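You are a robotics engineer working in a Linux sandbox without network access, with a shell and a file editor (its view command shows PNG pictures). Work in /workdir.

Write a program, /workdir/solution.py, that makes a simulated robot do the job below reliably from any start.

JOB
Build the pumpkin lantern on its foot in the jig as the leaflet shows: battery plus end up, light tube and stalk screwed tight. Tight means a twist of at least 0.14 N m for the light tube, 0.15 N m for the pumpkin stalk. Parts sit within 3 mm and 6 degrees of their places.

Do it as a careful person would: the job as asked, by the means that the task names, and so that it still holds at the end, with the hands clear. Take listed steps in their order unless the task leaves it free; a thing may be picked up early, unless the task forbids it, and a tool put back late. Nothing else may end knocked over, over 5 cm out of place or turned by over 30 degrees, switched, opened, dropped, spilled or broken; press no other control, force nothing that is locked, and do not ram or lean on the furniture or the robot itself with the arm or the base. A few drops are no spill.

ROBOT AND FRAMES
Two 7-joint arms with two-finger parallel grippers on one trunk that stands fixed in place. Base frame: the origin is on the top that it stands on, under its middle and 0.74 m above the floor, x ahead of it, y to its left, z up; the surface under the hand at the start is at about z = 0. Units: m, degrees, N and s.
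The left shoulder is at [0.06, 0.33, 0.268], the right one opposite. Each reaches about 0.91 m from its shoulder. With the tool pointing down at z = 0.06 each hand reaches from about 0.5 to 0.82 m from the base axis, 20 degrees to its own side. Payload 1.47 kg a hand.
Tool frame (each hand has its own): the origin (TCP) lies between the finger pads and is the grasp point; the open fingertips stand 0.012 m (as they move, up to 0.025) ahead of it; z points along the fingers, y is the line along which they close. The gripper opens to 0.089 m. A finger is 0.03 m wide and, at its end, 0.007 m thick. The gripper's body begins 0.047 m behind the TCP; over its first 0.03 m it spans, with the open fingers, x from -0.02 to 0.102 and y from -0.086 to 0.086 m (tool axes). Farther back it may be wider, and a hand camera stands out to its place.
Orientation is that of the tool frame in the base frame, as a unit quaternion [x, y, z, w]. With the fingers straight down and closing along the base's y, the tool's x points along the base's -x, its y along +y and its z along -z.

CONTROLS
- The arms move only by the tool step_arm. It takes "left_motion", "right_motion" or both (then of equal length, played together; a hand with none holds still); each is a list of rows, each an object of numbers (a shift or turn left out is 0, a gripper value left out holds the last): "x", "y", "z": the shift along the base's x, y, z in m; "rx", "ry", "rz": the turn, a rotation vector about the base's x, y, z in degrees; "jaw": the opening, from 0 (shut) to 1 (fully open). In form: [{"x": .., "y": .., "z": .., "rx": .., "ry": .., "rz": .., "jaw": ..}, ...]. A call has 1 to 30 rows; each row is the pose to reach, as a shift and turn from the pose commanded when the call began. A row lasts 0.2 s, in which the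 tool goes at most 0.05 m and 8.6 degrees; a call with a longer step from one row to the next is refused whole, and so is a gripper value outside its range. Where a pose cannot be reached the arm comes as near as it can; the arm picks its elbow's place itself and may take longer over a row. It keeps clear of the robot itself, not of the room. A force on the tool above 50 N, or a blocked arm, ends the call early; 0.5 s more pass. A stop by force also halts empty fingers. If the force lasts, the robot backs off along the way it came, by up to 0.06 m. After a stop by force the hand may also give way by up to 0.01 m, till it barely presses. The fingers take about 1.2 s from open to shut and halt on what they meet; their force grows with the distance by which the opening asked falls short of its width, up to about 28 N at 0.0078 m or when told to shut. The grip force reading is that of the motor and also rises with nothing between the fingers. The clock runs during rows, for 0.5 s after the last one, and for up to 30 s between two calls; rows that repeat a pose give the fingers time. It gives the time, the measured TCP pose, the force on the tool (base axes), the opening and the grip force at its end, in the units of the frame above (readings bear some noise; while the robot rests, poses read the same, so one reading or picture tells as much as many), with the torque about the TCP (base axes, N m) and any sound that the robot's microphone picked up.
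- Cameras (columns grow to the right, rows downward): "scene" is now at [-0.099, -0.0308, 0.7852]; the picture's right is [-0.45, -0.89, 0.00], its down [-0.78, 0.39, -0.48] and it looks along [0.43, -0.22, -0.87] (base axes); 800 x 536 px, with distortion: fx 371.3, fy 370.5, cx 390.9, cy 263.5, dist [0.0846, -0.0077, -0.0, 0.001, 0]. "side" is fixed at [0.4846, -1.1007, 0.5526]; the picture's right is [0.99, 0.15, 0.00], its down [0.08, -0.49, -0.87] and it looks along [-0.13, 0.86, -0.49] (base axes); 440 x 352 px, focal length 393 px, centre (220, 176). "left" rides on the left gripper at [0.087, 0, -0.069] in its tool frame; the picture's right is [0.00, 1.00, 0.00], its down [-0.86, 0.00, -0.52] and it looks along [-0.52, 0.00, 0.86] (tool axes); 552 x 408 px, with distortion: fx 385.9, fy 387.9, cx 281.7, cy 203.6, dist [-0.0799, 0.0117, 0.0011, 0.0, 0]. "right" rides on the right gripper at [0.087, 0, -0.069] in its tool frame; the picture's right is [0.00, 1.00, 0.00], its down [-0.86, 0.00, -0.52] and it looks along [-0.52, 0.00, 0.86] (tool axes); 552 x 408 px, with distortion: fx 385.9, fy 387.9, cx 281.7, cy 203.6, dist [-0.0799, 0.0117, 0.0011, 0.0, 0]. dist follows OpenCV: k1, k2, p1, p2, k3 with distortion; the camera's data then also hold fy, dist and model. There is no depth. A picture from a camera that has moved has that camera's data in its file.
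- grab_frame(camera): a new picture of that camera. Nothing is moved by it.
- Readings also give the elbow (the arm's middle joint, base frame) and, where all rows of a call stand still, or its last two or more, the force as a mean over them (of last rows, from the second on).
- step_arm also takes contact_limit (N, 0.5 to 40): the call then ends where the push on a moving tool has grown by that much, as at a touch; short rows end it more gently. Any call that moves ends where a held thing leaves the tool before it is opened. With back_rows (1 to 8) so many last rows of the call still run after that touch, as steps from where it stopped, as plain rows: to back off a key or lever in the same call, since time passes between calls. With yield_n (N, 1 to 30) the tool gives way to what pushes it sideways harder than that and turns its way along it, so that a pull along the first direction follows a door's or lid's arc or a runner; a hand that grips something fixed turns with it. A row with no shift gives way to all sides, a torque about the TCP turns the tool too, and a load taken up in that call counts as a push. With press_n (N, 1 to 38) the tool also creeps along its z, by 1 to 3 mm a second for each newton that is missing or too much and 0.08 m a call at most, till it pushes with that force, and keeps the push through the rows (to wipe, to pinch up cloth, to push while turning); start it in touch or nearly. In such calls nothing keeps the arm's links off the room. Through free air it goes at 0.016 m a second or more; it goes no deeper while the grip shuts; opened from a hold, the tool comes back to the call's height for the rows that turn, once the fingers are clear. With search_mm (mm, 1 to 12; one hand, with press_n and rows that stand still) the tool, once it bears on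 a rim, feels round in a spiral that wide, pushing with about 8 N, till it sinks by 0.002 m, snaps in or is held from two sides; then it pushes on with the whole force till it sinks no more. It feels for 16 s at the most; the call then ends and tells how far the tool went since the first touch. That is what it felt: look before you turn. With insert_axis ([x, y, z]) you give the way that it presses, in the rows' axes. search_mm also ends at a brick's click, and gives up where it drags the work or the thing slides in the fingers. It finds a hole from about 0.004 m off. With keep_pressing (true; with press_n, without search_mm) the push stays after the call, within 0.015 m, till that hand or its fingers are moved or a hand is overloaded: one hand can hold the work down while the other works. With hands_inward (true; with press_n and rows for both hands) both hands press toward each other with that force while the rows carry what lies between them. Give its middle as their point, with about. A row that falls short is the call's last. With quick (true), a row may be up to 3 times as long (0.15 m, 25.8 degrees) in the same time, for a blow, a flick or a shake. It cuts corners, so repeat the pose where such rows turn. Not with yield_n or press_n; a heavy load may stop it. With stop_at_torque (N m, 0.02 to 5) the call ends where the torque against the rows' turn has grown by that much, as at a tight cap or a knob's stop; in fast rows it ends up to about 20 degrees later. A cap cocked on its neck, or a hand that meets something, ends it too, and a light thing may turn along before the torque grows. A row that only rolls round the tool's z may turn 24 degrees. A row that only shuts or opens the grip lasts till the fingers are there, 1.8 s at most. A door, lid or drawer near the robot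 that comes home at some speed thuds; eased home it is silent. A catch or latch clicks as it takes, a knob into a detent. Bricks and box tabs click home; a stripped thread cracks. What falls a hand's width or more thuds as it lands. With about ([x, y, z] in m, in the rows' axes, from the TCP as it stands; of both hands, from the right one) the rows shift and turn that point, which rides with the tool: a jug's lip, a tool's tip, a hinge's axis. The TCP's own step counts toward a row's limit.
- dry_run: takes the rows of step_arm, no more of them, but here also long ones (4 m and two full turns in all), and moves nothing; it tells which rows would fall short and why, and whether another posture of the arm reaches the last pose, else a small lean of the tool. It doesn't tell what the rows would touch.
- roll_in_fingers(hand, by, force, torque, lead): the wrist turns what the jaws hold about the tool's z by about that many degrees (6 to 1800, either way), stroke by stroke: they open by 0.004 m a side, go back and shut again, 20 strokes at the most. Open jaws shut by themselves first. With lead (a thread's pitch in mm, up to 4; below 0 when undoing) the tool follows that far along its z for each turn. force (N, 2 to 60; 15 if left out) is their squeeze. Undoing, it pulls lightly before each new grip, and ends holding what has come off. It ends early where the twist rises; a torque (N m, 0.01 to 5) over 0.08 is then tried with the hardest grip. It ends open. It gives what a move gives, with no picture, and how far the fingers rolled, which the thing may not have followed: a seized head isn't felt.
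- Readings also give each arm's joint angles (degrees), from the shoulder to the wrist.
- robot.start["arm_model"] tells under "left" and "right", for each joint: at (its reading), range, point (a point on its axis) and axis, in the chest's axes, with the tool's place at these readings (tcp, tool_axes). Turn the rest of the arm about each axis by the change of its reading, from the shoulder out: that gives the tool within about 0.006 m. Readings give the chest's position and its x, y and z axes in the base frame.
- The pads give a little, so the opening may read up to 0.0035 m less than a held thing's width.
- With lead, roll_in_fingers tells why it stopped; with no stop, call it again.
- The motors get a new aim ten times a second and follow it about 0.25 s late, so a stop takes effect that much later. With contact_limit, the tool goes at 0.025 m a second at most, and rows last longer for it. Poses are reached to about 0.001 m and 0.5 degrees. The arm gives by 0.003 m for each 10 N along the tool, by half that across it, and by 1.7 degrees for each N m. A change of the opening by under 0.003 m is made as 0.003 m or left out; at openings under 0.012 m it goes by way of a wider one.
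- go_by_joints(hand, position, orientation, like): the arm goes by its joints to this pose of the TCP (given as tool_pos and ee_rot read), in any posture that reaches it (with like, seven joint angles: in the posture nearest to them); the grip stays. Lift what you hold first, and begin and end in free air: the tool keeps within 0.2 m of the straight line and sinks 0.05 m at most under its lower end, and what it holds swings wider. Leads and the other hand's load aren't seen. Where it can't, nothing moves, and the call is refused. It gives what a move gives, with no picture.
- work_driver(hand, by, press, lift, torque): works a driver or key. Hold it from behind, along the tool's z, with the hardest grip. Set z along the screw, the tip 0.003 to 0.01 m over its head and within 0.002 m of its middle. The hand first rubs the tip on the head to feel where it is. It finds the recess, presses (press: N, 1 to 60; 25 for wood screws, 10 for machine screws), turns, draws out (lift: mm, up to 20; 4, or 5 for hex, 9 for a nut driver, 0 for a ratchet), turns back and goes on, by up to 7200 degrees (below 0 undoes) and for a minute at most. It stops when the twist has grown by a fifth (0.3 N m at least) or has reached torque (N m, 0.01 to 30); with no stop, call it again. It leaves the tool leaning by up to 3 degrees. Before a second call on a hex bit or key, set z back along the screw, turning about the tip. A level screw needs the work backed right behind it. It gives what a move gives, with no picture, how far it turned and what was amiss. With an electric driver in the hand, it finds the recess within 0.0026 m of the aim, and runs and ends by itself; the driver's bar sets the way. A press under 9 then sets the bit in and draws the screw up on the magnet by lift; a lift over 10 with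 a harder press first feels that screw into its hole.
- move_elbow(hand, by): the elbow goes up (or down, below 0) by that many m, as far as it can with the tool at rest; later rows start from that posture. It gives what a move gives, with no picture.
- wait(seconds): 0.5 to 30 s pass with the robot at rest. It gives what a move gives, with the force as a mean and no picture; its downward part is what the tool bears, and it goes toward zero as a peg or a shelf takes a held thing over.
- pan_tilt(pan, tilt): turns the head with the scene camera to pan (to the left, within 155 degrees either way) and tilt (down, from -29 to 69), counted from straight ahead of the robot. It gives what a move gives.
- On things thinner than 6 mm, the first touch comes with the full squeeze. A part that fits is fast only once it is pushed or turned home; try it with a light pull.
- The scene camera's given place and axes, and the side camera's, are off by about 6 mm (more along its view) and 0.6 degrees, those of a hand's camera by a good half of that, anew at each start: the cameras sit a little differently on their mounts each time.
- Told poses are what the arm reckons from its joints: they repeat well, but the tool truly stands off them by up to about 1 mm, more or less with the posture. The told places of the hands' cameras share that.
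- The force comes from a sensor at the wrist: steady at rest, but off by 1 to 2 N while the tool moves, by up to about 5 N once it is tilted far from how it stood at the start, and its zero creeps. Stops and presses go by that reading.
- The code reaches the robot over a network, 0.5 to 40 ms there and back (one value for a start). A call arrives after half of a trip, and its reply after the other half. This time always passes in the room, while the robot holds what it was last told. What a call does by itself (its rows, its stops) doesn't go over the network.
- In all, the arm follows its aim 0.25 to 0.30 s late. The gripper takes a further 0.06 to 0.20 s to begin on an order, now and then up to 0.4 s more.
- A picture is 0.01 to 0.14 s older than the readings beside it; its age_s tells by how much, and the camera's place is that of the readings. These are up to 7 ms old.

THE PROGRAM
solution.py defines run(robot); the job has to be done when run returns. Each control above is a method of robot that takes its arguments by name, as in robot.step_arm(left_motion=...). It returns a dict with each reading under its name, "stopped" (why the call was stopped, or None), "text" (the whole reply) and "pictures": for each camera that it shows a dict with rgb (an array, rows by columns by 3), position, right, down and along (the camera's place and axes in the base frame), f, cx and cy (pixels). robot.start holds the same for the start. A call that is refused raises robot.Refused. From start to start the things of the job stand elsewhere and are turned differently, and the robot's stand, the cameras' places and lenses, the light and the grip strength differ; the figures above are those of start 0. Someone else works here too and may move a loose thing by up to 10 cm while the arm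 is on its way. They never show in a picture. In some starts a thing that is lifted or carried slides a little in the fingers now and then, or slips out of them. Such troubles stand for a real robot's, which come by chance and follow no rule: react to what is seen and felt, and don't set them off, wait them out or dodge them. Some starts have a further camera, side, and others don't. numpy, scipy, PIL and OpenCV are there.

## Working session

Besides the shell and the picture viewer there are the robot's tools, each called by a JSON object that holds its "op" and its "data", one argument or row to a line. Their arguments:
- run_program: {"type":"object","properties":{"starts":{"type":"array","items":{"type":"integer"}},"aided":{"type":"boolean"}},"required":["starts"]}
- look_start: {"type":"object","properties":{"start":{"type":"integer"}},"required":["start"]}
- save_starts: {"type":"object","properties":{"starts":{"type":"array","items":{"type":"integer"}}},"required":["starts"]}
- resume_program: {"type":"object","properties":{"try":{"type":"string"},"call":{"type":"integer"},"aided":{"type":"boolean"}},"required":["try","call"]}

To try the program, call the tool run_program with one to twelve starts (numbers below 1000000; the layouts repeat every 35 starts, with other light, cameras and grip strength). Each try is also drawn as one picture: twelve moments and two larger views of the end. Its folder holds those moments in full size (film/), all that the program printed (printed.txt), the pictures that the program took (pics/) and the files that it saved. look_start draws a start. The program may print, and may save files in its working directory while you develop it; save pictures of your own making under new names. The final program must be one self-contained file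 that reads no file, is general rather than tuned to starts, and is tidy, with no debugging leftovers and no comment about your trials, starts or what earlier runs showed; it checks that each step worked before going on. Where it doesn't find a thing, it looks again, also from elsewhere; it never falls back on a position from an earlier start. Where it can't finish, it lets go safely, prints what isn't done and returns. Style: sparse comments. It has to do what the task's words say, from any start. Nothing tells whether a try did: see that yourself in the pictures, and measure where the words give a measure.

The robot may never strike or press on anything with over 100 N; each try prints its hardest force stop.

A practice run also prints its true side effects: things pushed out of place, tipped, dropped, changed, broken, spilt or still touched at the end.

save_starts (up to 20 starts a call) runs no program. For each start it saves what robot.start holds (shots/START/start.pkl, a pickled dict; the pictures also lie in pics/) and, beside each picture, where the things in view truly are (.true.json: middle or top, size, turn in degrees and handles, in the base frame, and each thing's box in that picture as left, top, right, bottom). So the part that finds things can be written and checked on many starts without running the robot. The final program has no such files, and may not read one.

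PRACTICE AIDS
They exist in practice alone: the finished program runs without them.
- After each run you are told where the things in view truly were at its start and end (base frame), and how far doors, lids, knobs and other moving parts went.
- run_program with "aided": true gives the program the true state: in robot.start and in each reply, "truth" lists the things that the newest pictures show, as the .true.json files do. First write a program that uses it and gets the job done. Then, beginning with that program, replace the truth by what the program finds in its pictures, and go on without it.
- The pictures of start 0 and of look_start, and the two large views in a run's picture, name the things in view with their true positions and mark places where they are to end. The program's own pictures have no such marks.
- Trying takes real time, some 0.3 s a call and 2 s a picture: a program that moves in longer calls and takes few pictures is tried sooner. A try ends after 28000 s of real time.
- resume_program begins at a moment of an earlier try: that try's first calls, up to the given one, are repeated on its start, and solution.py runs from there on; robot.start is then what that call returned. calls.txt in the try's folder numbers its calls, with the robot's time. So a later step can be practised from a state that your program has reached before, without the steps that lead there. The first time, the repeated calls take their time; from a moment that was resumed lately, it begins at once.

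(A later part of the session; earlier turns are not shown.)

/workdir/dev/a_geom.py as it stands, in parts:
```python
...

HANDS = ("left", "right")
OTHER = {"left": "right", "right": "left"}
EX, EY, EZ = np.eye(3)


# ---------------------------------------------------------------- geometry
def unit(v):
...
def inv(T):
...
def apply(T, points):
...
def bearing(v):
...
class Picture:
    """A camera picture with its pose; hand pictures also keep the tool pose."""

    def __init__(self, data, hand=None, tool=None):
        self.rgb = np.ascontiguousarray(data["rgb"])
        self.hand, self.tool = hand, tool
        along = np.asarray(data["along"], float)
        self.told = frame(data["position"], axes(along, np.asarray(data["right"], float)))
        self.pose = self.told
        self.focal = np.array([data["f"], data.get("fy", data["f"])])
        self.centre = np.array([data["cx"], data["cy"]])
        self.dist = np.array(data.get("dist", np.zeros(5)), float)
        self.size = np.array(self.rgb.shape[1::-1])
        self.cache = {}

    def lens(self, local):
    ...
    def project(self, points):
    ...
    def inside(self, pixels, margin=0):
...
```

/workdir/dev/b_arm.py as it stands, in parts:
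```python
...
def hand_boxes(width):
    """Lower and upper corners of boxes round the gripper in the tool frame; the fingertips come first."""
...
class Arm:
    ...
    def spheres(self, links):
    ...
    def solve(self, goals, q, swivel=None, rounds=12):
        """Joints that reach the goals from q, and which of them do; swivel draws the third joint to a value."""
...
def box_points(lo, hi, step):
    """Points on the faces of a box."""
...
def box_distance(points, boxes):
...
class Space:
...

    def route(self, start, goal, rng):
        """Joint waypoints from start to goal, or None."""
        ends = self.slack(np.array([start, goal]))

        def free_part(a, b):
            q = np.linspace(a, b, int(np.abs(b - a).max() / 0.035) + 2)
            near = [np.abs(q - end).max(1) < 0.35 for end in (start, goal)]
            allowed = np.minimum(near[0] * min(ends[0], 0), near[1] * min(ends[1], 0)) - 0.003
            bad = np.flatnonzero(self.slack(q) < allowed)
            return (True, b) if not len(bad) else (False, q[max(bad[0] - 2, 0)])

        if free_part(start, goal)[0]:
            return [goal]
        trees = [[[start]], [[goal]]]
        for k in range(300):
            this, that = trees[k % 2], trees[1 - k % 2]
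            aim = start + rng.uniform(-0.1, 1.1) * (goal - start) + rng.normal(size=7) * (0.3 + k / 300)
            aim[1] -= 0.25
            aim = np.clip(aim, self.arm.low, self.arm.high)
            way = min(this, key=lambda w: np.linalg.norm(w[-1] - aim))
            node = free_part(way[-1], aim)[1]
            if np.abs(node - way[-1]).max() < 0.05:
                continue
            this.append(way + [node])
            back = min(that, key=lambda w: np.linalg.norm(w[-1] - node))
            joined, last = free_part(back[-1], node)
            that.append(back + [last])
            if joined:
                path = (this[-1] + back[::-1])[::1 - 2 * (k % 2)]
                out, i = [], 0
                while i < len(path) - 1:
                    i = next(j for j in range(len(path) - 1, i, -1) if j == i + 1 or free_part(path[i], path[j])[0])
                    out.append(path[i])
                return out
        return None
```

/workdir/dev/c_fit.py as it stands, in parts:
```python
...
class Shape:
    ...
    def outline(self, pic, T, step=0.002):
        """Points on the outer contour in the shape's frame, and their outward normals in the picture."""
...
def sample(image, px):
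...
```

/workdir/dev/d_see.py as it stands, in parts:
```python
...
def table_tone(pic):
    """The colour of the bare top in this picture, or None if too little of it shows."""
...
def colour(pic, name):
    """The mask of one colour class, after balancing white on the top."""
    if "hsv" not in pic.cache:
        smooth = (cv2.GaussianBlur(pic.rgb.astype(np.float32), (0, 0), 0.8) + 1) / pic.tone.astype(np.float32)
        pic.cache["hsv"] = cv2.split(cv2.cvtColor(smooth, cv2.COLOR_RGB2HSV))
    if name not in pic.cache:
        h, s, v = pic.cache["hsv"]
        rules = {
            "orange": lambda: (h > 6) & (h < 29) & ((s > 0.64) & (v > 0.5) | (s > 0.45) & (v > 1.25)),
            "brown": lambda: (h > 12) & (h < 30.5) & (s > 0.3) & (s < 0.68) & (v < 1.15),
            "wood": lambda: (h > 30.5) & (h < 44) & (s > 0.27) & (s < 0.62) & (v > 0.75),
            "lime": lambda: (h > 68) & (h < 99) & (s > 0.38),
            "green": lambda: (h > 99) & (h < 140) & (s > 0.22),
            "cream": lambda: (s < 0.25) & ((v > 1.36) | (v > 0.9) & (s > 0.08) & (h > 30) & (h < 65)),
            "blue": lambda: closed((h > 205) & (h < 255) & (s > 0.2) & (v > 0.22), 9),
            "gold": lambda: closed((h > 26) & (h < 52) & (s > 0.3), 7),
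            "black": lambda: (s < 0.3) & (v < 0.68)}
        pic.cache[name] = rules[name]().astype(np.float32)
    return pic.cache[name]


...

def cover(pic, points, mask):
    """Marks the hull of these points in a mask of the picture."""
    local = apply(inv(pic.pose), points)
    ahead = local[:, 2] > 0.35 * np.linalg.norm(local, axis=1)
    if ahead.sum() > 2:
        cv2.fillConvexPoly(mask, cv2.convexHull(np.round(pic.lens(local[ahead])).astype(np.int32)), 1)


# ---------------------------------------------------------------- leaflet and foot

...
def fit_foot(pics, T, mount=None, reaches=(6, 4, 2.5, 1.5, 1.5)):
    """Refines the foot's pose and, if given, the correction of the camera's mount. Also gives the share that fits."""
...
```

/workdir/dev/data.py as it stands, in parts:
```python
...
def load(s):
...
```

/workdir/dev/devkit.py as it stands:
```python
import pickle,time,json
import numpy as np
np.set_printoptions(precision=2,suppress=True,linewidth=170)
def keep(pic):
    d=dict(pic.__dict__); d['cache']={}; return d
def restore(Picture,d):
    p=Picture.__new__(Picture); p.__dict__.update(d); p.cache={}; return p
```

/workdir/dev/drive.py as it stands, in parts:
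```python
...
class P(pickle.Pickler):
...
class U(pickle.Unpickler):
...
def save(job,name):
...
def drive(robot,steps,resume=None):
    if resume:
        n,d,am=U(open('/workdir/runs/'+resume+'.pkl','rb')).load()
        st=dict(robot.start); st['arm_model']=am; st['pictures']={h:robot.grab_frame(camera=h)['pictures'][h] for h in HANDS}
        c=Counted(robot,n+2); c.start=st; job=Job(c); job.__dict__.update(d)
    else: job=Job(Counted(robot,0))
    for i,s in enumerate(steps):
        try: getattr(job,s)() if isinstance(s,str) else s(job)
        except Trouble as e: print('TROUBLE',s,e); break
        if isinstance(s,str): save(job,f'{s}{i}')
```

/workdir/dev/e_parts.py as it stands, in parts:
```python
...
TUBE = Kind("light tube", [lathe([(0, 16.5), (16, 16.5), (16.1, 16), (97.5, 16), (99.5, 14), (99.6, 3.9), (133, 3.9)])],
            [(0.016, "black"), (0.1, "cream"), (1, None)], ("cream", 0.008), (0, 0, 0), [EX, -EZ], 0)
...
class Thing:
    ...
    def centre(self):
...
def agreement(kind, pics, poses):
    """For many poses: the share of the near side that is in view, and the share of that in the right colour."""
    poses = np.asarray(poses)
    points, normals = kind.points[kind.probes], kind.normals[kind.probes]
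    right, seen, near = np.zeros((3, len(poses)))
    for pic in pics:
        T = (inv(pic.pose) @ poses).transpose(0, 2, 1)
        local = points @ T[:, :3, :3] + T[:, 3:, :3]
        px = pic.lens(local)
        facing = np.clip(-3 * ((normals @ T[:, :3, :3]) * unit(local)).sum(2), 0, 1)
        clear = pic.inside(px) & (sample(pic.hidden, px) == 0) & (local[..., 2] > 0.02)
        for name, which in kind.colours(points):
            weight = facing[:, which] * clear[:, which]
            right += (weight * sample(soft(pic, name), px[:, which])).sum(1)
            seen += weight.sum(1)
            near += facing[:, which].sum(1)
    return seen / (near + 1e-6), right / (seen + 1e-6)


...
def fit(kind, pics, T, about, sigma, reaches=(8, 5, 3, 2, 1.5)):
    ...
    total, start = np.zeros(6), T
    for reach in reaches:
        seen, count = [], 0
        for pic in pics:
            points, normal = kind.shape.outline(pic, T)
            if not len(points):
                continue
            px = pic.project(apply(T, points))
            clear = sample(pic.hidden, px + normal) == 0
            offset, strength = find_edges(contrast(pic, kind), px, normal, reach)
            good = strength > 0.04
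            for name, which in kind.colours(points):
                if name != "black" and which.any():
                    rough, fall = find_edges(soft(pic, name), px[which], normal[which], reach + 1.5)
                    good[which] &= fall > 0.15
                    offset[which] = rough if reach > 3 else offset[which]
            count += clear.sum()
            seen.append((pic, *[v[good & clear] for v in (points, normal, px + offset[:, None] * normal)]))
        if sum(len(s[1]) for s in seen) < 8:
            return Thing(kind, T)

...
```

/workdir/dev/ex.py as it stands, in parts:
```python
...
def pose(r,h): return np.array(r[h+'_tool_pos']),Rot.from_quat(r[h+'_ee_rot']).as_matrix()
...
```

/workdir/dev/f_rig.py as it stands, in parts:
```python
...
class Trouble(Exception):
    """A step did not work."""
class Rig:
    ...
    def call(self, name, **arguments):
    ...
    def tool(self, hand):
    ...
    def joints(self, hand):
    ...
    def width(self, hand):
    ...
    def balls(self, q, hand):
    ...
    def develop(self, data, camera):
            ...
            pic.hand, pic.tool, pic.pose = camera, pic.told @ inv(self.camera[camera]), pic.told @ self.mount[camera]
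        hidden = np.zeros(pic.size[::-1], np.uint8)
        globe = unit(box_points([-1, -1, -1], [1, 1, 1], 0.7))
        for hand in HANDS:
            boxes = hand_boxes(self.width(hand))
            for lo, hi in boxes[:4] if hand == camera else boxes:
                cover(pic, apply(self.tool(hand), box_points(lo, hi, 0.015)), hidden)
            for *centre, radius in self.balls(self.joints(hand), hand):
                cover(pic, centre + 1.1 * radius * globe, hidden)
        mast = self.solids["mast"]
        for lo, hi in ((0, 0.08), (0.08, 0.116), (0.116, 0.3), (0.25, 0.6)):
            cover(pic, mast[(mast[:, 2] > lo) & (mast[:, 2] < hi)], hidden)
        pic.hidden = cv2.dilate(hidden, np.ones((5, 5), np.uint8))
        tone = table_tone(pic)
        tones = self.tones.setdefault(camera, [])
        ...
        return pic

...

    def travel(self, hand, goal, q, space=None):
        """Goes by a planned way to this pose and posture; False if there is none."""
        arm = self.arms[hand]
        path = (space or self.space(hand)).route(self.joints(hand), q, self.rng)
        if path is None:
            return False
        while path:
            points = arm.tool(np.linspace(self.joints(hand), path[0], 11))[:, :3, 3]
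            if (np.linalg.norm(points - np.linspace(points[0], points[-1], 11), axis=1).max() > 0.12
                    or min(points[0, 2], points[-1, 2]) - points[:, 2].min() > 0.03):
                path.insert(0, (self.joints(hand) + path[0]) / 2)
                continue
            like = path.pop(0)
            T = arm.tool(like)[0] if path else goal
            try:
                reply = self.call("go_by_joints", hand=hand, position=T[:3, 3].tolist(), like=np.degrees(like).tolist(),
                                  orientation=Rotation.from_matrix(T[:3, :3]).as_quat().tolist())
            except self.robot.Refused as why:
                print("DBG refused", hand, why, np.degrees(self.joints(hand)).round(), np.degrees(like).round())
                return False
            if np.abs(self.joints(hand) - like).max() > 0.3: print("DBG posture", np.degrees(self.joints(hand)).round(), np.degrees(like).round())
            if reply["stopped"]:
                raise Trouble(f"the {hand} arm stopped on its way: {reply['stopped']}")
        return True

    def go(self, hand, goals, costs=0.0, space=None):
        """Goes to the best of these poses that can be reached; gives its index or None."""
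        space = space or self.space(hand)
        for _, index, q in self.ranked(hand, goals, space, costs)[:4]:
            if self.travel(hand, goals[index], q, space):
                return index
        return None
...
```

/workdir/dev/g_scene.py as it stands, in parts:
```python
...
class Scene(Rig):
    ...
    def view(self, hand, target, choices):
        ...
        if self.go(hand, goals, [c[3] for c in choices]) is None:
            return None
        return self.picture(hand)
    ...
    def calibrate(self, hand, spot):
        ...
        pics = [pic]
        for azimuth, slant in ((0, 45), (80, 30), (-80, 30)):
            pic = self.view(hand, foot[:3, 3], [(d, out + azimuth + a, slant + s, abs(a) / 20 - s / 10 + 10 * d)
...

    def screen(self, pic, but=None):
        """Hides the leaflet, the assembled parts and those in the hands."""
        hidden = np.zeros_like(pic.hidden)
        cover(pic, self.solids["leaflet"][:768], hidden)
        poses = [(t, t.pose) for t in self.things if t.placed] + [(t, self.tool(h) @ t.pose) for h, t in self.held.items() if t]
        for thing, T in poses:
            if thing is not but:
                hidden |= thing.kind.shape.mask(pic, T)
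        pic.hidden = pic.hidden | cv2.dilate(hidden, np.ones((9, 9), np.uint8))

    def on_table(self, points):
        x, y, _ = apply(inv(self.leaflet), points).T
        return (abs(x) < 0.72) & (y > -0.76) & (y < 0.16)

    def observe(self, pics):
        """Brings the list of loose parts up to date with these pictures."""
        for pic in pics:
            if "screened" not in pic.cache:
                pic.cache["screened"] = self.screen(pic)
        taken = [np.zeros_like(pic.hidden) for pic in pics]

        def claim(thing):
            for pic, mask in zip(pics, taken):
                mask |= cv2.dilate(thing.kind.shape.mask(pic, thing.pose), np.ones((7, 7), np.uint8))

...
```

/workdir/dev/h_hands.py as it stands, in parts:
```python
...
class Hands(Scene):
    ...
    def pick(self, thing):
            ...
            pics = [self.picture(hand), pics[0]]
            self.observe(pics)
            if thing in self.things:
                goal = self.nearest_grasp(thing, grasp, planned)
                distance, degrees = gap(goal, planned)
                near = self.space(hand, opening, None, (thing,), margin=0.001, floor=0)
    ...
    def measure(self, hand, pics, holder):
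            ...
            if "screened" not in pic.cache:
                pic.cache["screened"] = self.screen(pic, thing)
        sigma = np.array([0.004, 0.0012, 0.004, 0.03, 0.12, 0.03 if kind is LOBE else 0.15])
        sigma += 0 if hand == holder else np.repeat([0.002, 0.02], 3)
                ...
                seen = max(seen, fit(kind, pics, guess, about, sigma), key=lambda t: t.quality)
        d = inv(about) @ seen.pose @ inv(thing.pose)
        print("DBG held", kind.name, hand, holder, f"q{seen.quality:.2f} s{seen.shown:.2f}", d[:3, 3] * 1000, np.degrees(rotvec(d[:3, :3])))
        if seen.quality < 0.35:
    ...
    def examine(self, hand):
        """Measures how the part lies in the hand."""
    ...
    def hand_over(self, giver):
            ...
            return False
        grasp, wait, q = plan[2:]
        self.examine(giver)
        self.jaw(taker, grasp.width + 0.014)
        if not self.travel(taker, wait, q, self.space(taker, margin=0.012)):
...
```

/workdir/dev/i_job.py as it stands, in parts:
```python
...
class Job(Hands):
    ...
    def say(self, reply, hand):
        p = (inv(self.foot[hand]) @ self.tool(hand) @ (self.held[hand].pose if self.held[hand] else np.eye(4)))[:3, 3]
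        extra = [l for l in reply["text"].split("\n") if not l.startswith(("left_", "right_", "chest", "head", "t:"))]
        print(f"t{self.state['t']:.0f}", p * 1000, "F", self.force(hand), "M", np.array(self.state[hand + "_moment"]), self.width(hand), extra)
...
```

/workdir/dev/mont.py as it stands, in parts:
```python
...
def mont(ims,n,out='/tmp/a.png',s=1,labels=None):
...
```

View /tmp/a.png

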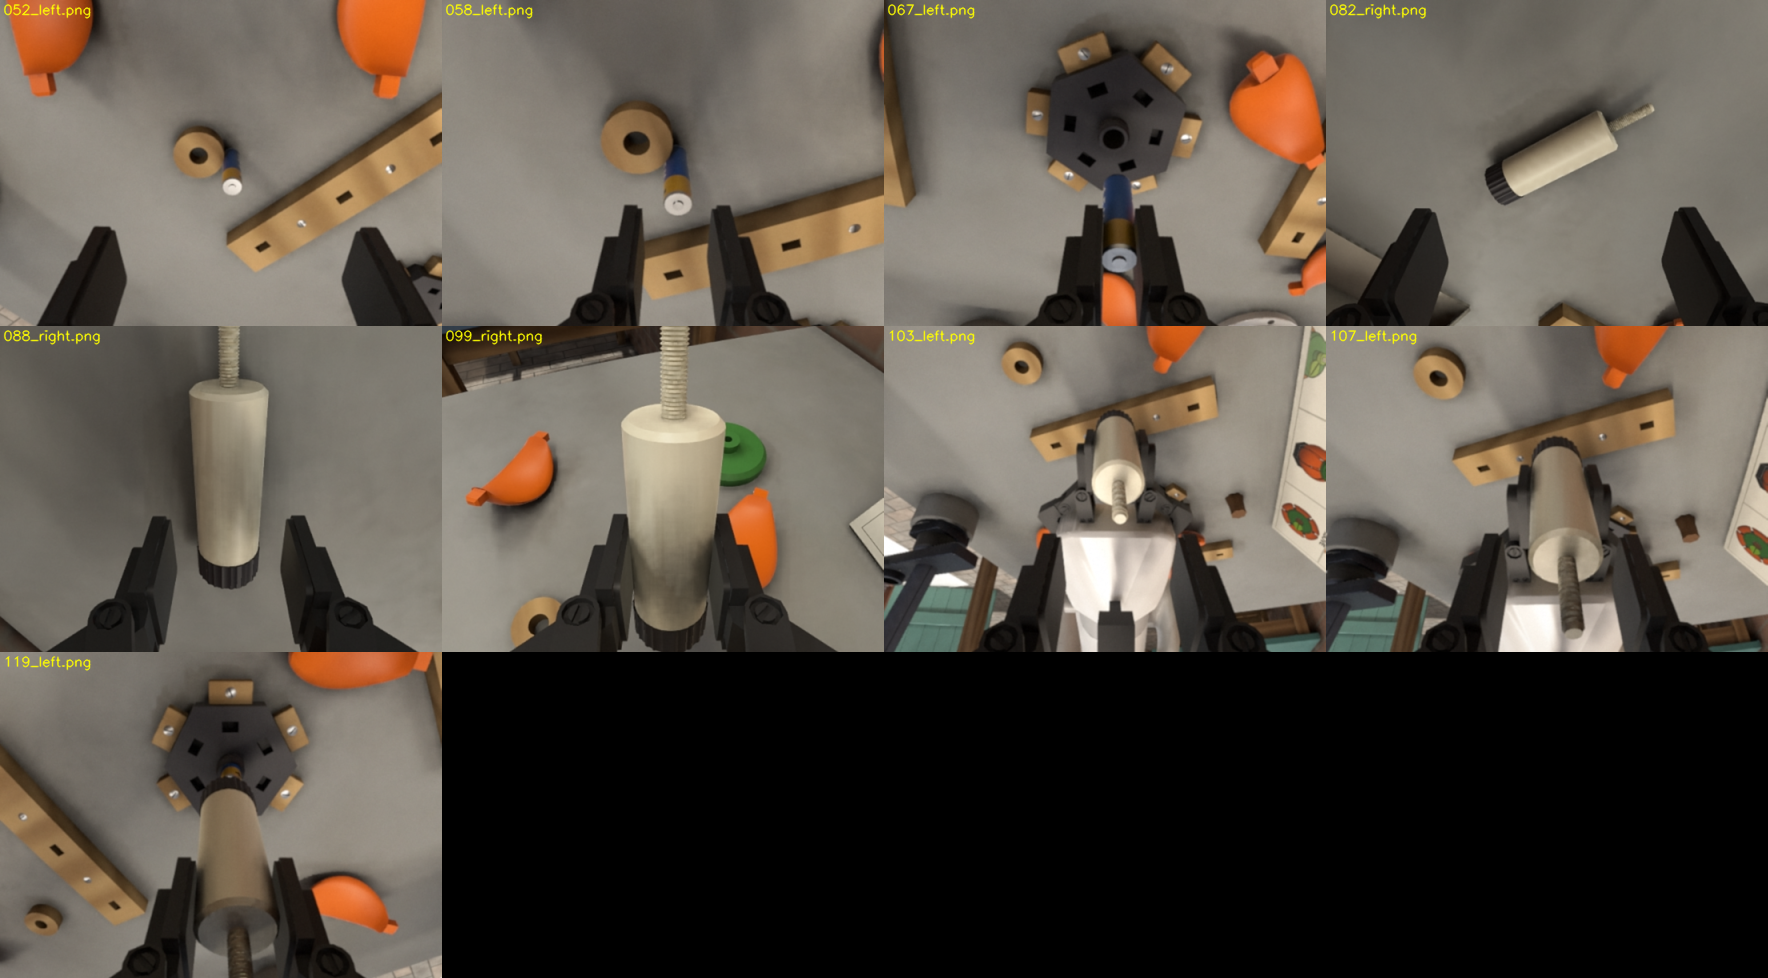

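```bash
cd /workdir/dev; python - <<'E'
s=open('a_geom.py').read()
s=s.replace('HANDS = ("left"','LOG = []  # DBG\nHANDS = ("left"')
open('a_geom.py','w').write(s)
s=open('h_hands.py').read()
s=s.replace("""        d = inv(about) @ seen.pose @ inv(thing.pose)
""","""        d = inv(about) @ seen.pose @ inv(thing.pose)  # DBG
        LOG.append(("held", self.state["t"], kind, list(pics), seen.pose, about, about @ thing.pose, sigma))  # DBG
""")
s=s.replace("""            self.observe(pics)
            if thing in self.things:
""","""            self.observe(pics)
            LOG.append(("pick", self.state["t"], kind, list(pics), thing.pose, None, None, None))  # DBG
            if thing in self.things:
""")
open('h_hands.py','w').write(s)
s=open('drive.py').read()
s=s.replace("""        if isinstance(s,str): save(job,f'{s}{i}')
""","""        if isinstance(s,str): save(job,f'{s}{i}')
    dump(job)
def dump(job):
    for e in LOG:
        for p in e[3]: p.cache={}
    P(open('log.pkl','wb')).dump((LOG,job.foot)); LOG.clear()
""")
open('drive.py','w').write(s)
s=open('e_parts.py').read()
s=s.replace("""                if name != "black" and which.any():""","""                if name == kind.mark[0] and kind is not TUBE and which.any():""")
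open('e_parts.py','w').write(s)
s=open('d_see.py').read()
s=s.replace('''"cream": lambda: (s < 0.25) & ((v > 1.36) | (v > 0.9) & (s > 0.08) & (h > 30) & (h < 65)),''','''"cream": lambda: (s < 0.25) & (v > 1.36) | (v > 0.55) & (s > 0.09) & (s < 0.33) & (h > 24) & (h < 65),''')
open('d_see.py','w').write(s)
E
cat > v_log.py <<'E'
from drive import *
from mont import *
import sys
def draw(kind,pic,T,size=330):
    pts,n=kind.shape.outline(pic,T,0.001); px=pic.project(apply(T,pts)) if len(pts) else pic.size[None]/2
    w=int(min(np.ptp(px,axis=0).max()/2+22,260)); c=(px.min(0)/2+px.max(0)/2).astype(int)-w; s=size/(2*w)
    im=(255*(pic.rgb/255.)**0.7).astype(np.uint8); cv2.drawContours(im,cv2.findContours(pic.hidden,cv2.RETR_LIST,cv2.CHAIN_APPROX_NONE)[0],-1,(160,0,160))
    im=cv2.warpAffine(im,np.array([[s,0,(0.5-c[0])*s-.5],[0,s,(0.5-c[1])*s-.5]]),(size,size),flags=cv2.INTER_CUBIC)
    for q in (px-c+.5)*s-.5: cv2.circle(im,tuple(np.round(q).astype(int)),0,(0,255,255))
    return im
def loadlog(run): return U(open(f'/workdir/runs/{run}/log.pkl','rb')).load()
if __name__=='__main__':
    L,F=loadlog(sys.argv[1]); a,b=(float(sys.argv[2]),float(sys.argv[3])) if len(sys.argv)>2 else (0,1e9); ims=[];lab=[]
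    for tag,t,kind,pics,T,*_ in L:
        if a<=t<=b:
            for p in pics if tag=='pick' else pics[-1:]: ims.append(draw(kind,p,T)); lab.append(f'{tag} {t:.0f} {p.hand}')
    mont(ims[:25],5,labels=lab)
E
cat > ../solution.py <<'E'
import sys; sys.path.insert(0,'/workdir/dev')
from drive import *
def run(robot): drive(robot,['prepare','battery','tube','lobe'])
E
```

```text
(no output)
```

{"op": "run_program", "data": {
  "starts": [13]
}}

```text
start 13: the program ran to its end; ended at 330 s after 153 calls; force stops 0; side effects: pk lobe is still touched; picture: runs/014_start13/film.png
truly, at the start (base frame, m): battery middle [0.286, 0.168, 0.025], turned 159.0 degrees; pumpkin lobe middle [0.136, -0.127, 0.019], turned -130.0 degrees; pumpkin lobe middle [0.436, 0.193, 0.019], turned -134.0 degrees; pumpkin lobe middle [0.265, 0.336, 0.019], turned -125.0 degrees; pumpkin lobe middle [0.222, -0.355, 0.019], turned -55.0 degrees; pumpkin lobe middle [0.368, -0.21, 0.019], turned 52.0 degrees; pumpkin lobe middle [0.305, -0.348, 0.019], turned 141.0 degrees; pumpkin crown middle [0.478, 0.306, 0.012], turned -16.0 degrees; pumpkin leaf middle [0.379, -0.43, 0.004], turned 178.0 degrees; light tube middle [0.573, -0.462, 0.016], turned -21.0 degrees; pumpkin stalk middle [0.463, -0.127, 0.016], turned 99.0 degrees; lantern leaflet middle [0.631, -0.03, 0.133], turned -93.0 degrees; lantern foot middle [0.33, -0.1, 0.016], turned -90.0 degrees
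truly, at the end (base frame, m): battery middle [0.329, -0.1, 0.029], turned 99.0 degrees; pumpkin lobe middle [0.44, 0.078, 0.142], turned 91.0 degrees; pumpkin lobe middle [0.436, 0.193, 0.019], turned -134.0 degrees; pumpkin lobe middle [0.265, 0.336, 0.019], turned -125.0 degrees; pumpkin lobe middle [0.222, -0.355, 0.019], turned -55.0 degrees; pumpkin lobe middle [0.347, 0.251, 0.019], turned 135.0 degrees; pumpkin lobe middle [0.305, -0.348, 0.019], turned 141.0 degrees; pumpkin crown middle [0.478, 0.306, 0.012], turned -16.0 degrees; pumpkin leaf middle [0.379, -0.43, 0.004], turned 178.0 degrees; light tube middle [0.33, -0.1, 0.085], turned 125.0 degrees; pumpkin stalk middle [0.463, -0.127, 0.016], turned 99.0 degrees; lantern leaflet middle [0.631, -0.03, 0.133], turned -93.0 degrees; lantern foot middle [0.33, -0.1, 0.016], turned -89.0 degrees
02 0.  ] 0.014 ["left joints allow a turn about the tool's z of: [280.0, -140.0]", 'the left tool went since the first touch: [-0.0018, 0.0027, -0.028]', 'stopped in row 5 (left hand): it sank and bears again, or is held from two sides; the commanded pose is now the measured one']
== checkpoint battery1 call 61 t 94.5
DBG pick light tube right q0.89 d0.1 a0.1 tilt0 w0.032 False [ 0.58 -0.45  0.02]
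DBG grip right 0.0323 28.0
DBG held light tube right right q0.86 s0.84 [-0.1   1.06 -1.89] [-0.22 -0.96  0.3 ]
DBG held light tube left right q0.95 s0.63 [ 0.19  0.11 -1.22] [-0.31 -1.41 -1.23]
DBG held light tube left right q0.89 s0.64 [ 1.4  -1.34 -1.04] [-0.44 -0.87 -3.28]
DBG grip left 0.0328 28.0
DBG forces [-3.1 -0.8 -1.5] [4.  1.3 1.6]
DBG held light tube left left q0.79 s0.91 [-0.31  0.36  1.43] [ 1.13  0.11 -0.32]
t154 [ 0.38 -0.26 38.07] F [0.1 0.1 0. ] M [-0.02  0.03  0.01] 0.0323 ["left joints allow a turn about the tool's z of: [270.0, -90.0]"]
t156 [-0.49 -0.91 29.98] F [ 0.   0.2 -0.3] M [-0.03  0.05  0.01] 0.0323 ["left joints allow a turn about the tool's z of: [300.0, -90.0]", "stopped in row 7 (left hand): the force on the tool changed by as much as was asked; the commanded pose now lies on the row's line, as far along as the tool got"]
t175 [-3.61 -1.47 24.08] F [ 0.1 -0.4  6.4] M [0.22 0.2  0.03] 0.0321 ["left joints allow a turn about the tool's z of: [300.0, -90.0]", 'the left tool went since the first touch: [-0.0008, 0.0026, -0.0009]']
t218 [ 2.5   1.32 24.63] F [-0.1 -0.1 -0.2] M [0. 0. 0.] 0.0476 ['fingers rolled: 720.0', 'strokes: 5']
t258 [-0.13  3.32 25.77] F [ 0.   0.  -0.4] M [-0.01  0.02  0.01] 0.0476 ['fingers rolled: 363.0', 'strokes: 5', 'stopped: the twist at the wrist rose to the torque asked for']
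t272 [ 0.7   3.19 25.79] F [-0.2  0.  -0.5] M [-0.01 -0.02  0.01] 0.0472 ['fingers rolled: 1.0', 'strokes: 2', 'stopped: the twist at the wrist rose to the torque asked for']
== checkpoint tube2 call 116 t 275.7
DBG pick lobe right q0.85 d0.9 a0.5 tilt10 w0.012 False [ 0.37 -0.21  0.02]
DBG grip right 0.012 27.4
DBG refused right it found no way there; nothing moved [ 20. -16.   4. 152.  10.  35. 144.] [ 29. -67.  -8. 144.  13.  42. 119.]
DBG held lobe right right q0.76 s0.79 [ 1.6  -0.36  0.04] [ 0.13 -1.18  0.69]
DBG pick lobe right q0.85 d0.1 a0.7 tilt10 w0.012 False [ 0.14 -0.13  0.02]
DBG grip right 0.012 28.0
DBG held lobe right right q0.00 s0.00 [ 0. -0. -0.] [-0. -0. -0.]
TROUBLE lobe the lobe is not seen in the right hand
```

```bash
cd /workdir/dev; head -12 ../runs/014_start13/printed.txt | cut -c1-150; python v_log.py 014_start13
```

```text
DBG posture [  43.    2.   18.  116.    3.   67. -149.] [  60.    2.    0.  116.    4.   67. -149.]
DBG cal left 4 0.9766949152542372 [-4.31 -3.29 -5.42] [ 0.21  0.01 -0.1 ]
DBG cal right 4 0.9727463312368972 [-0.93  2.41 -6.44] [-0.48 -0.14  0.03]
== checkpoint prepare0 call 39 t 52.8
DBG pick battery left q0.49 d2.9 a0.0 tilt0 w0.014 True [0.29 0.17 0.02]
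DBG grip left 0.014 27.6
DBG held battery left left q0.89 s0.92 [ 0.83  0.26 -0.17] [-0.23 -0.05 -0.03]
t82 [ 0.23  0.07 35.82] F [ 0.1 -0.1 -0.3] M [0.   0.02 0.  ] 0.014 ["left joints allow a turn about the tool's z of: [280.0, -140.0]"]
t84 [ 0.83  0.6  30.81] F [ 0.2 -0.1  0.2] M [-0.03  0.01  0.  ] 0.014 ["left joints allow a turn about the tool's z of: [280.0, -140.0]", "stopped in
t91 [-1.51 -2.03  2.73] F [-0.1  0.4  1.1] M [0.03 0.02 0.  ] 0.014 ["left joints allow a turn about the tool's z of: [280.0, -140.0]", 'the left tool
== checkpoint battery1 call 61 t 94.5
DBG pick light tube right q0.89 d0.1 a0.1 tilt0 w0.032 False [ 0.58 -0.45  0.02]
```

View /tmp/a.png

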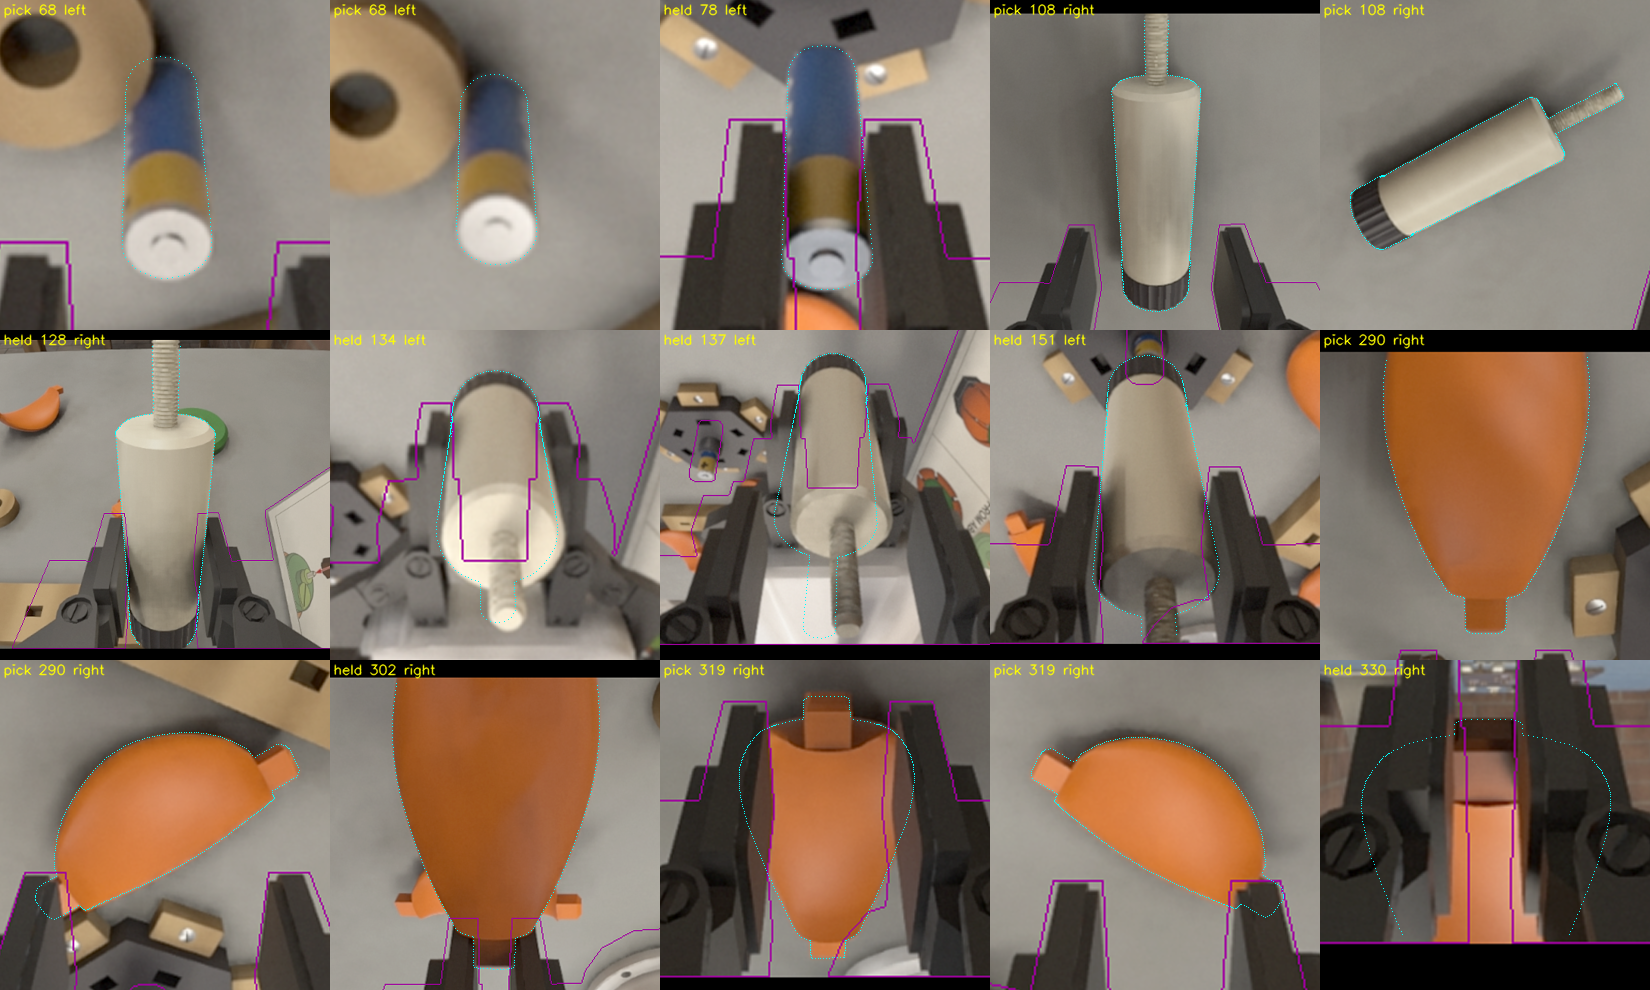

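```bash
cd /workdir/dev; python - <<'E'
from v_log import *
L,F=loadlog('014_start13'); print({h:(F[h][:3,3]*1000,bearing(F[h][:3,0])) for h in F})
for tag,t,kind,pics,T,*_ in L:
    if tag=='held' and round(t) in (78,151):
        p=pics[0]; f,_,q=fit_foot([p],F[p.hand]); print(t,(f[:3,3]-F[p.hand][:3,3])*1000,q,p.tool[:3,0],p.tool[:3,3])
E
python - <<'E'
s=open('/workdir/dev/f_rig.py').read()
a=s.index("        hidden = np.zeros(pic.size[::-1], np.uint8)"); b=s.index("        tone = table_tone(pic)")
s=s[:a]+'''        globe = unit(box_points([-1, -1, -1], [1, 1, 1], 0.7))
        for hand in HANDS:
            boxes = hand_boxes(self.width(hand))
            block_boxes(pic, self.tool(hand), boxes[:6] if hand == camera else boxes)
            for *centre, radius in self.balls(self.joints(hand), hand):
                block(pic, centre + 1.1 * radius * globe)
        mast = self.solids["mast"]
        for lo, hi in ((0, 0.08), (0.08, 0.116), (0.116, 0.3), (0.25, 0.6)):
            block(pic, mast[(mast[:, 2] > lo) & (mast[:, 2] < hi)])
'''+s[b:]
open('/workdir/dev/f_rig.py','w').write(s)
s=open('/workdir/dev/a_geom.py').read()
s=s.replace("""        self.cache = {}
""","""        self.depth = np.full(self.rgb.shape[:2], FAR, np.float32)
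        self.cache = {}

    @property
    def hidden(self):
        return (self.depth < FAR).astype(np.uint8)
""").replace("EX, EY, EZ = np.eye(3)\n","EX, EY, EZ = np.eye(3)\nFAR = 9.0\n")
s=s.replace('''"""A camera picture with its pose; hand pictures also keep the tool pose."""

    def __init__(self, data, hand=None, tool=None):
        self.rgb = np.ascontiguousarray(data["rgb"])
        self.hand, self.tool = hand, tool
''','''"""A camera picture with its pose. Depth is the distance to the known things that may hide a part."""

    def __init__(self, data):
        self.rgb = np.ascontiguousarray(data["rgb"])
        self.hand = self.tool = self.tone = None
''')
open('/workdir/dev/a_geom.py','w').write(s)
s=open('/workdir/dev/d_see.py').read()
a=s.index("def cover("); b=s.index("# ---------------------------------------------------------------- leaflet and foot")
s=s[:a]+'''def hull_mask(pic, points):
    local = apply(inv(pic.pose), points)
    ahead = local[:, 2] > 0.35 * np.linalg.norm(local, axis=1)
    mask = np.zeros(pic.size[::-1], np.uint8)
    if ahead.sum() > 2:
        cv2.fillConvexPoly(mask, cv2.convexHull(np.round(pic.lens(local[ahead])).astype(np.int32)), 1)
    return mask


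def grown(mask, size):
    return cv2.dilate(mask, np.ones((size, size), np.uint8))


def block(pic, points, mask=None):
    """Enters the hull of these points, or a mask of them, in the picture's depth."""
    where = grown(hull_mask(pic, points) if mask is None else mask, 7) > 0
    pic.depth[where] = np.minimum(pic.depth[where], np.linalg.norm(points - pic.pose[:3, 3], axis=1).min())


def block_boxes(pic, T, boxes):
    eye = apply(inv(T), pic.pose[:3, 3])
    for lo, hi in boxes:
        y, x = np.nonzero(hull_mask(pic, apply(T, box_points(lo, hi, 0.015)))[::2, ::2])
        if len(x):
            rays = pic.rays(np.column_stack([2 * x, 2 * y])) @ T[:3, :3] + 1e-9
            depth = np.full(pic.depth.shape, FAR, np.float32)
            depth[2 * y, 2 * x] = np.minimum((lo - eye) / rays, (hi - eye) / rays).max(1)
            pic.depth = np.minimum(pic.depth, cv2.erode(depth, np.ones((5, 5), np.uint8)))


'''+s[b:]
open('/workdir/dev/d_see.py','w').write(s)
s=open('/workdir/dev/e_parts.py').read()
s=s.replace("clear = pic.inside(px) & (sample(pic.hidden, px) == 0) & (local[..., 2] > 0.02)","clear = pic.inside(px) & (sample(pic.depth, px) > np.linalg.norm(local, axis=2)) & (local[..., 2] > 0.02)")
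s=s.replace("clear = sample(pic.hidden, px + normal) == 0","clear = sample(pic.depth, px + normal) > np.linalg.norm(apply(T, points) - pic.pose[:3, 3], axis=1) + 0.002")
open('/workdir/dev/e_parts.py','w').write(s)
s=open('/workdir/dev/g_scene.py').read()
a=s.index("    def screen("); b=s.index("    def on_table")
s=s[:a]+'''    def screen(self, pic, but=None):
        """Enters the leaflet, the assembled parts and those in the hands in a picture's depth, once."""
        if pic.cache.setdefault("screened", False):
            return
        pic.cache["screened"] = True
        block(pic, self.solids["leaflet"])
        poses = [(t, t.pose) for t in self.things if t.placed] + [(t, self.tool(h) @ t.pose) for h, t in self.held.items() if t]
        for thing, T in poses:
            if thing is not but:
                alike = but is not None and but.kind is thing.kind
                block(pic, pic.pose[None, :3, 3] if alike else apply(T, thing.kind.centre[None]), thing.kind.shape.mask(pic, T))

'''+s[b:]
s=s.replace("""            if "screened" not in pic.cache:
                pic.cache["screened"] = self.screen(pic)
""","""            self.screen(pic)
""").replace("cv2.dilate(thing.kind.shape.mask(pic, thing.pose), np.ones((7, 7), np.uint8))","grown(thing.kind.shape.mask(pic, thing.pose), 7)")
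open('/workdir/dev/g_scene.py','w').write(s)
s=open('/workdir/dev/h_hands.py').read()
s=s.replace("""            if "screened" not in pic.cache:
                pic.cache["screened"] = self.screen(pic, thing)
""","""            self.screen(pic, thing)
""")
s=s.replace("""        grasp, wait, q = plan[2:]
        self.examine(giver)
""","""        grasp, wait, q = plan[2:]
""")
open('/workdir/dev/h_hands.py','w').write(s)
s=open('/workdir/dev/devkit.py').read()
s=s.replace("p.cache={}; return p","p.cache={}\n    if 'depth' not in d: p.depth=np.where(d['hidden']>0,0,9).astype(np.float32)\n    return p")
open('/workdir/dev/devkit.py','w').write(s)
E
cat /workdir/runs/014_start13/calls.txt | sed -n 95,140p | tr '\n' ';'
```

```text
{'left': (array([ 330.63, -101.86,    0.04]), np.float64(-90.14175263970237)), 'right': (array([331.26, -99.93,  -0.03]), np.float64(-89.77607454538872))}
77.5 [ 0.12  0.27 -0.03] 0.9495798319327731 [ 0.98  0.17 -0.  ] [ 0.33 -0.1   0.14]
151.3 [ 0.51  0.01 -0.03] 0.8679245283018868 [ 0.87  0.5  -0.  ] [ 0.33 -0.1   0.17]
95 146.2 s go_by_joints;96 148.7 s go_by_joints;97 150.3 s go_by_joints;98 151.3 s wait;99 151.3 s grab_frame;100 152.2 s step_arm;101 154.3 s step_arm;102 156.2 s step_arm;103 157.3 s wait;104 157.3 s grab_frame;105 174.9 s step_arm;106 218.3 s roll_in_fingers;107 219.3 s wait;108 219.4 s grab_frame;109 257.7 s roll_in_fingers;110 258.8 s wait;111 258.8 s grab_frame;112 271.8 s roll_in_fingers;113 272.9 s wait;114 272.9 s grab_frame;115 273.9 s step_arm;116 275.7 s step_arm;117 278.7 s go_by_joints;118 280.9 s go_by_joints;119 283.6 s go_by_joints;120 284.6 s wait;121 284.6 s grab_frame;122 286.3 s step_arm;123 288.2 s go_by_joints;124 289.0 s step_arm;125 290.0 s wait;126 290.1 s grab_frame;127 291.1 s step_arm;128 292.6 s step_arm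;129 294.0 s step_arm;130 295.9 s step_arm;131 300.7 s go_by_joints;132 301.7 s wait;133 301.7 s grab_frame;134 303.2 s step_arm;135 305.7 s step_arm;136 306.9 s step_arm;137 309.1 s step_arm;138 312.5 s go_by_joints;139 313.5 s wait;140 313.5 s grab_frame;
```

```bash
cd /workdir/dev; python - <<'E'
from drive import *
class R: pass
r=R(); r.start=pickle.load(open('/workdir/shots/13/start.pkl','rb')); j=Job(r); arm=j.arms['right']
print(np.degrees(arm.low),np.degrees(arm.high))
a,b=np.radians([20,-16,4,152,10,35,144]),np.radians([29,-67,-8,144,13,42,119])
for q in np.linspace(a,b,5):
    links=arm.links(q[None]); T=arm.tool(q)[0]; c=arm.spheres(links)[0]
    d=box_distance(apply(inv(T),c),hand_boxes(0.012))-arm.radii
    D=np.linalg.norm(c[:,None]-c,axis=2)-arm.radii-arm.radii[:,None]
    print(T[:3,3],T[:3,2],(d[arm.link<=4].min()*1000).round(),(D[arm.link>=5][:,arm.link<=2].min()*1000).round(),c[10])
E
grep -n "dry_run" -r /workdir/runs/*/printed.txt | head -3
```

```text
[-171. -112. -171.    1. -171.  -91. -171.] [171. 114. 171. 177. 171. 174. 171.]
[ 0.4  -0.17  0.14] [ 0.12  0.14 -0.98] 204.0 109.0 [ 0.03 -0.34  0.56]
[ 0.42 -0.16  0.24] [ 0.31  0.24 -0.92] 202.0 116.0 [-0.03 -0.36  0.55]
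[ 0.42 -0.16  0.34] [ 0.48  0.36 -0.8 ] 201.0 121.0 [-0.08 -0.4   0.52]
[ 0.4  -0.17  0.44] [ 0.61  0.47 -0.64] 200.0 125.0 [-0.12 -0.43  0.48]
[ 0.35 -0.2   0.53] [ 0.69  0.57 -0.45] 200.0 129.0 [-0.15 -0.46  0.43]
```

```bash
cd /workdir/dev; python - <<'E'
s=open('b_arm.py').read()
s=s.replace('''    def route(self, start, goal, rng):
        """Joint waypoints from start to goal, or None."""''','''    def route(self, start, goal, rng, plain=True):
        """Joint waypoints from start to goal, or None. Plain ways, straight or over the top, are tried first."""''')
s=s.replace('''        if free_part(start, goal)[0]:
            return [goal]
        trees''','''        def shortened(path):
            out, i = [], 0
            while i < len(path) - 1:
                i = next((j for j in range(len(path) - 1, i, -1) if free_part(path[i], path[j])[0]), None)
                if i is None:
                    return None
                out.append(path[i])
            return out

        for lift in (0, 0.06, 0.12, 0.2) if plain else ():
            q = np.linspace(start, goal, 3)
            tools = self.arm.tool(q)
            tools[:, 2, 3] = np.maximum(tools[:, 2, 3], tools[::2, 2, 3].min()) + lift
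            path = shortened([start, *self.arm.solve(tools, q)[0], goal])
            if path:
                return path
        trees''')
a=s.index("                path = (this[-1] + back[::-1])"); b=s.index("        return None",a)
s=s[:a]+'''                path = (this[-1] + back[::-1])[::1 - 2 * (k % 2)]
                return shortened(path) or path[1:]
'''+s[b:]
open('b_arm.py','w').write(s)
s=open('f_rig.py').read()
a=s.index("    def travel("); b=s.index("    def go(")
s=s[:a]+'''    def travel(self, hand, goal, q, space=None):
        """Goes by a planned way to this pose and posture; False if there is none."""
        space = space or self.space(hand)
        for attempt in range(3):
            path = space.route(self.joints(hand), q, self.rng, plain=not attempt)
            if path is None:
                return False
            try:
                self.follow(hand, path, goal)
                return True
            except self.robot.Refused as why:
                print("DBG refused", hand, why, np.degrees(self.joints(hand)).round(), np.degrees(path).round())
        return False

    def follow(self, hand, path, goal):
        arm = self.arms[hand]
        while path:
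            points = arm.tool(np.linspace(self.joints(hand), path[0], 11))[:, :3, 3]
            if (np.linalg.norm(points - np.linspace(points[0], points[-1], 11), axis=1).max() > 0.12
                    or min(points[0, 2], points[-1, 2]) - points[:, 2].min() > 0.03):
                path.insert(0, (self.joints(hand) + path[0]) / 2)
                continue
            T = arm.tool(path[0])[0] if len(path) > 1 else goal
            reply = self.call("go_by_joints", hand=hand, position=T[:3, 3].tolist(), like=np.degrees(path[0]).tolist(),
                              orientation=Rotation.from_matrix(T[:3, :3]).as_quat().tolist())
            if np.abs(self.joints(hand) - path[0]).max() > 0.35: print("DBG posture", np.degrees(self.joints(hand)).round(), np.degrees(path[0]).round())
            if reply["stopped"]:
                raise Trouble(f"the {hand} arm stopped on its way: {reply['stopped']}")
            path.pop(0)

'''+s[b:]
open('f_rig.py','w').write(s)
s=open('g_scene.py').read()
s=s.replace("for azimuth, slant in ((0, 45), (80, 30), (-80, 30)):","for azimuth, slant in ((0, 45), (-90, 30), (180, 20), (90, 30)):")
open('g_scene.py','w').write(s)
s=open('i_job.py').read()
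s=s.replace('''not l.startswith(("left_", "right_", "chest", "head", "t:"))]''','''not l.startswith(("left_", "right_", "chest", "head", "t:", "left joints", "right joints"))]
        extra = [e[:75] for e in extra]''')
open('i_job.py','w').write(s)
E
cat > ../solution.py <<'E'
import sys; sys.path.insert(0,'/workdir/dev')
from drive import *
def run(robot): drive(robot,['lobe']*3,'014_start13/tube2')
E
```

```text
(no output)
```

{"op": "resume_program", "data": {
  "try": "014_start13",
  "call": 116
}}

```text
start 13: the program ran to its end; ended at 373 s after 69 calls; force stops 0; side effects: pk lobe is still touched; picture: runs/015_start13/film.png
truly, at the start (base frame, m): battery middle [0.286, 0.168, 0.025], turned 159.0 degrees; pumpkin lobe middle [0.136, -0.127, 0.019], turned -130.0 degrees; pumpkin lobe middle [0.436, 0.193, 0.019], turned -134.0 degrees; pumpkin lobe middle [0.265, 0.336, 0.019], turned -125.0 degrees; pumpkin lobe middle [0.222, -0.355, 0.019], turned -55.0 degrees; pumpkin lobe middle [0.368, -0.21, 0.019], turned 52.0 degrees; pumpkin lobe middle [0.305, -0.348, 0.019], turned 141.0 degrees; pumpkin crown middle [0.478, 0.306, 0.012], turned -16.0 degrees; pumpkin leaf middle [0.379, -0.43, 0.004], turned 178.0 degrees; light tube middle [0.573, -0.462, 0.016], turned -21.0 degrees; pumpkin stalk middle [0.463, -0.127, 0.016], turned 99.0 degrees; lantern leaflet middle [0.631, -0.03, 0.133], turned -93.0 degrees; lantern foot middle [0.33, -0.1, 0.016], turned -90.0 degrees
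truly, at the end (base frame, m): battery middle [0.33, -0.101, 0.029], turned 99.0 degrees; pumpkin lobe middle [0.438, 0.083, 0.142], turned -91.0 degrees; pumpkin lobe middle [0.436, 0.193, 0.019], turned -134.0 degrees; pumpkin lobe middle [0.265, 0.336, 0.019], turned -125.0 degrees; pumpkin lobe middle [0.222, -0.355, 0.019], turned -55.0 degrees; pumpkin lobe middle [0.371, -0.077, 0.06], turned 30.0 degrees; pumpkin lobe middle [0.305, -0.348, 0.019], turned 141.0 degrees; pumpkin crown middle [0.478, 0.306, 0.012], turned -16.0 degrees; pumpkin leaf middle [0.379, -0.43, 0.004], turned 178.0 degrees; light tube middle [0.33, -0.101, 0.085], turned 124.0 degrees; pumpkin stalk middle [0.463, -0.127, 0.016], turned 99.0 degrees; lantern leaflet middle [0.631, -0.03, 0.133], turned -93.0 degrees; lantern foot middle [0.33, -0.101, 0.016], turned -90.0 degrees
DBG pick lobe right q0.87 d0.7 a0.4 tilt11 w0.012 False [ 0.37 -0.21  0.02]
DBG grip right 0.012 27.3
DBG held lobe left right q0.89 s1.00 [-0.68  1.4  -1.16] [ 0.37 -1.35  0.45]
DBG held lobe left right q0.80 s1.00 [-0.76  1.25 -1.28] [ 0.25 -1.44  0.47]
DBG grip left 0.012 27.8
DBG forces [ 0.8 -0.4 -0.2] [3.1 1.5 4.1]
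DBG held lobe left left q0.80 s0.73 [-0.75 -0.57  0.92] [ 0.05 -0.1   0.46]
t329 [-15.22  27.32  77.74] F [-0.1  0.  -0.4] M [-0.01  0.    0.01] 0.012 []
t331 [-15.62  27.62  69.84] F [-0.2  0.2 -0.6] M [-0.01 -0.04  0.01] 0.012 ['stopped in row 6 (left hand): the force on the tool changed by as much as w']
DBG held lobe left left q0.64 s0.18 [ 2.18 -0.1  -0.28] [ 0.22 -1.09 -0.13]
== checkpoint lobe0 call 157 t 334.5
DBG posture [  61.   -1.   21.  121.    4.   60. -109.] [  82.   -1.   -0.  121.    3.   60. -109.]
DBG pick lobe left q0.84 d1.1 a0.6 tilt11 w0.012 False [ 0.14 -0.13  0.02]
DBG grip left 0.012 28.1
DBG held lobe right left q0.81 s1.00 [-0.58 -0.63 -0.42] [-0.51 -0.22  0.61]
DBG held lobe right left q0.77 s1.00 [-0.99 -0.65 -0.29] [-0.39 -0.28  0.52]
DBG grip right 0.012 27.8
DBG forces [1.5 2.6 0.1] [ 0.9 -2.1  1.2]
TROUBLE lobe the lobe cannot be brought to its place
```

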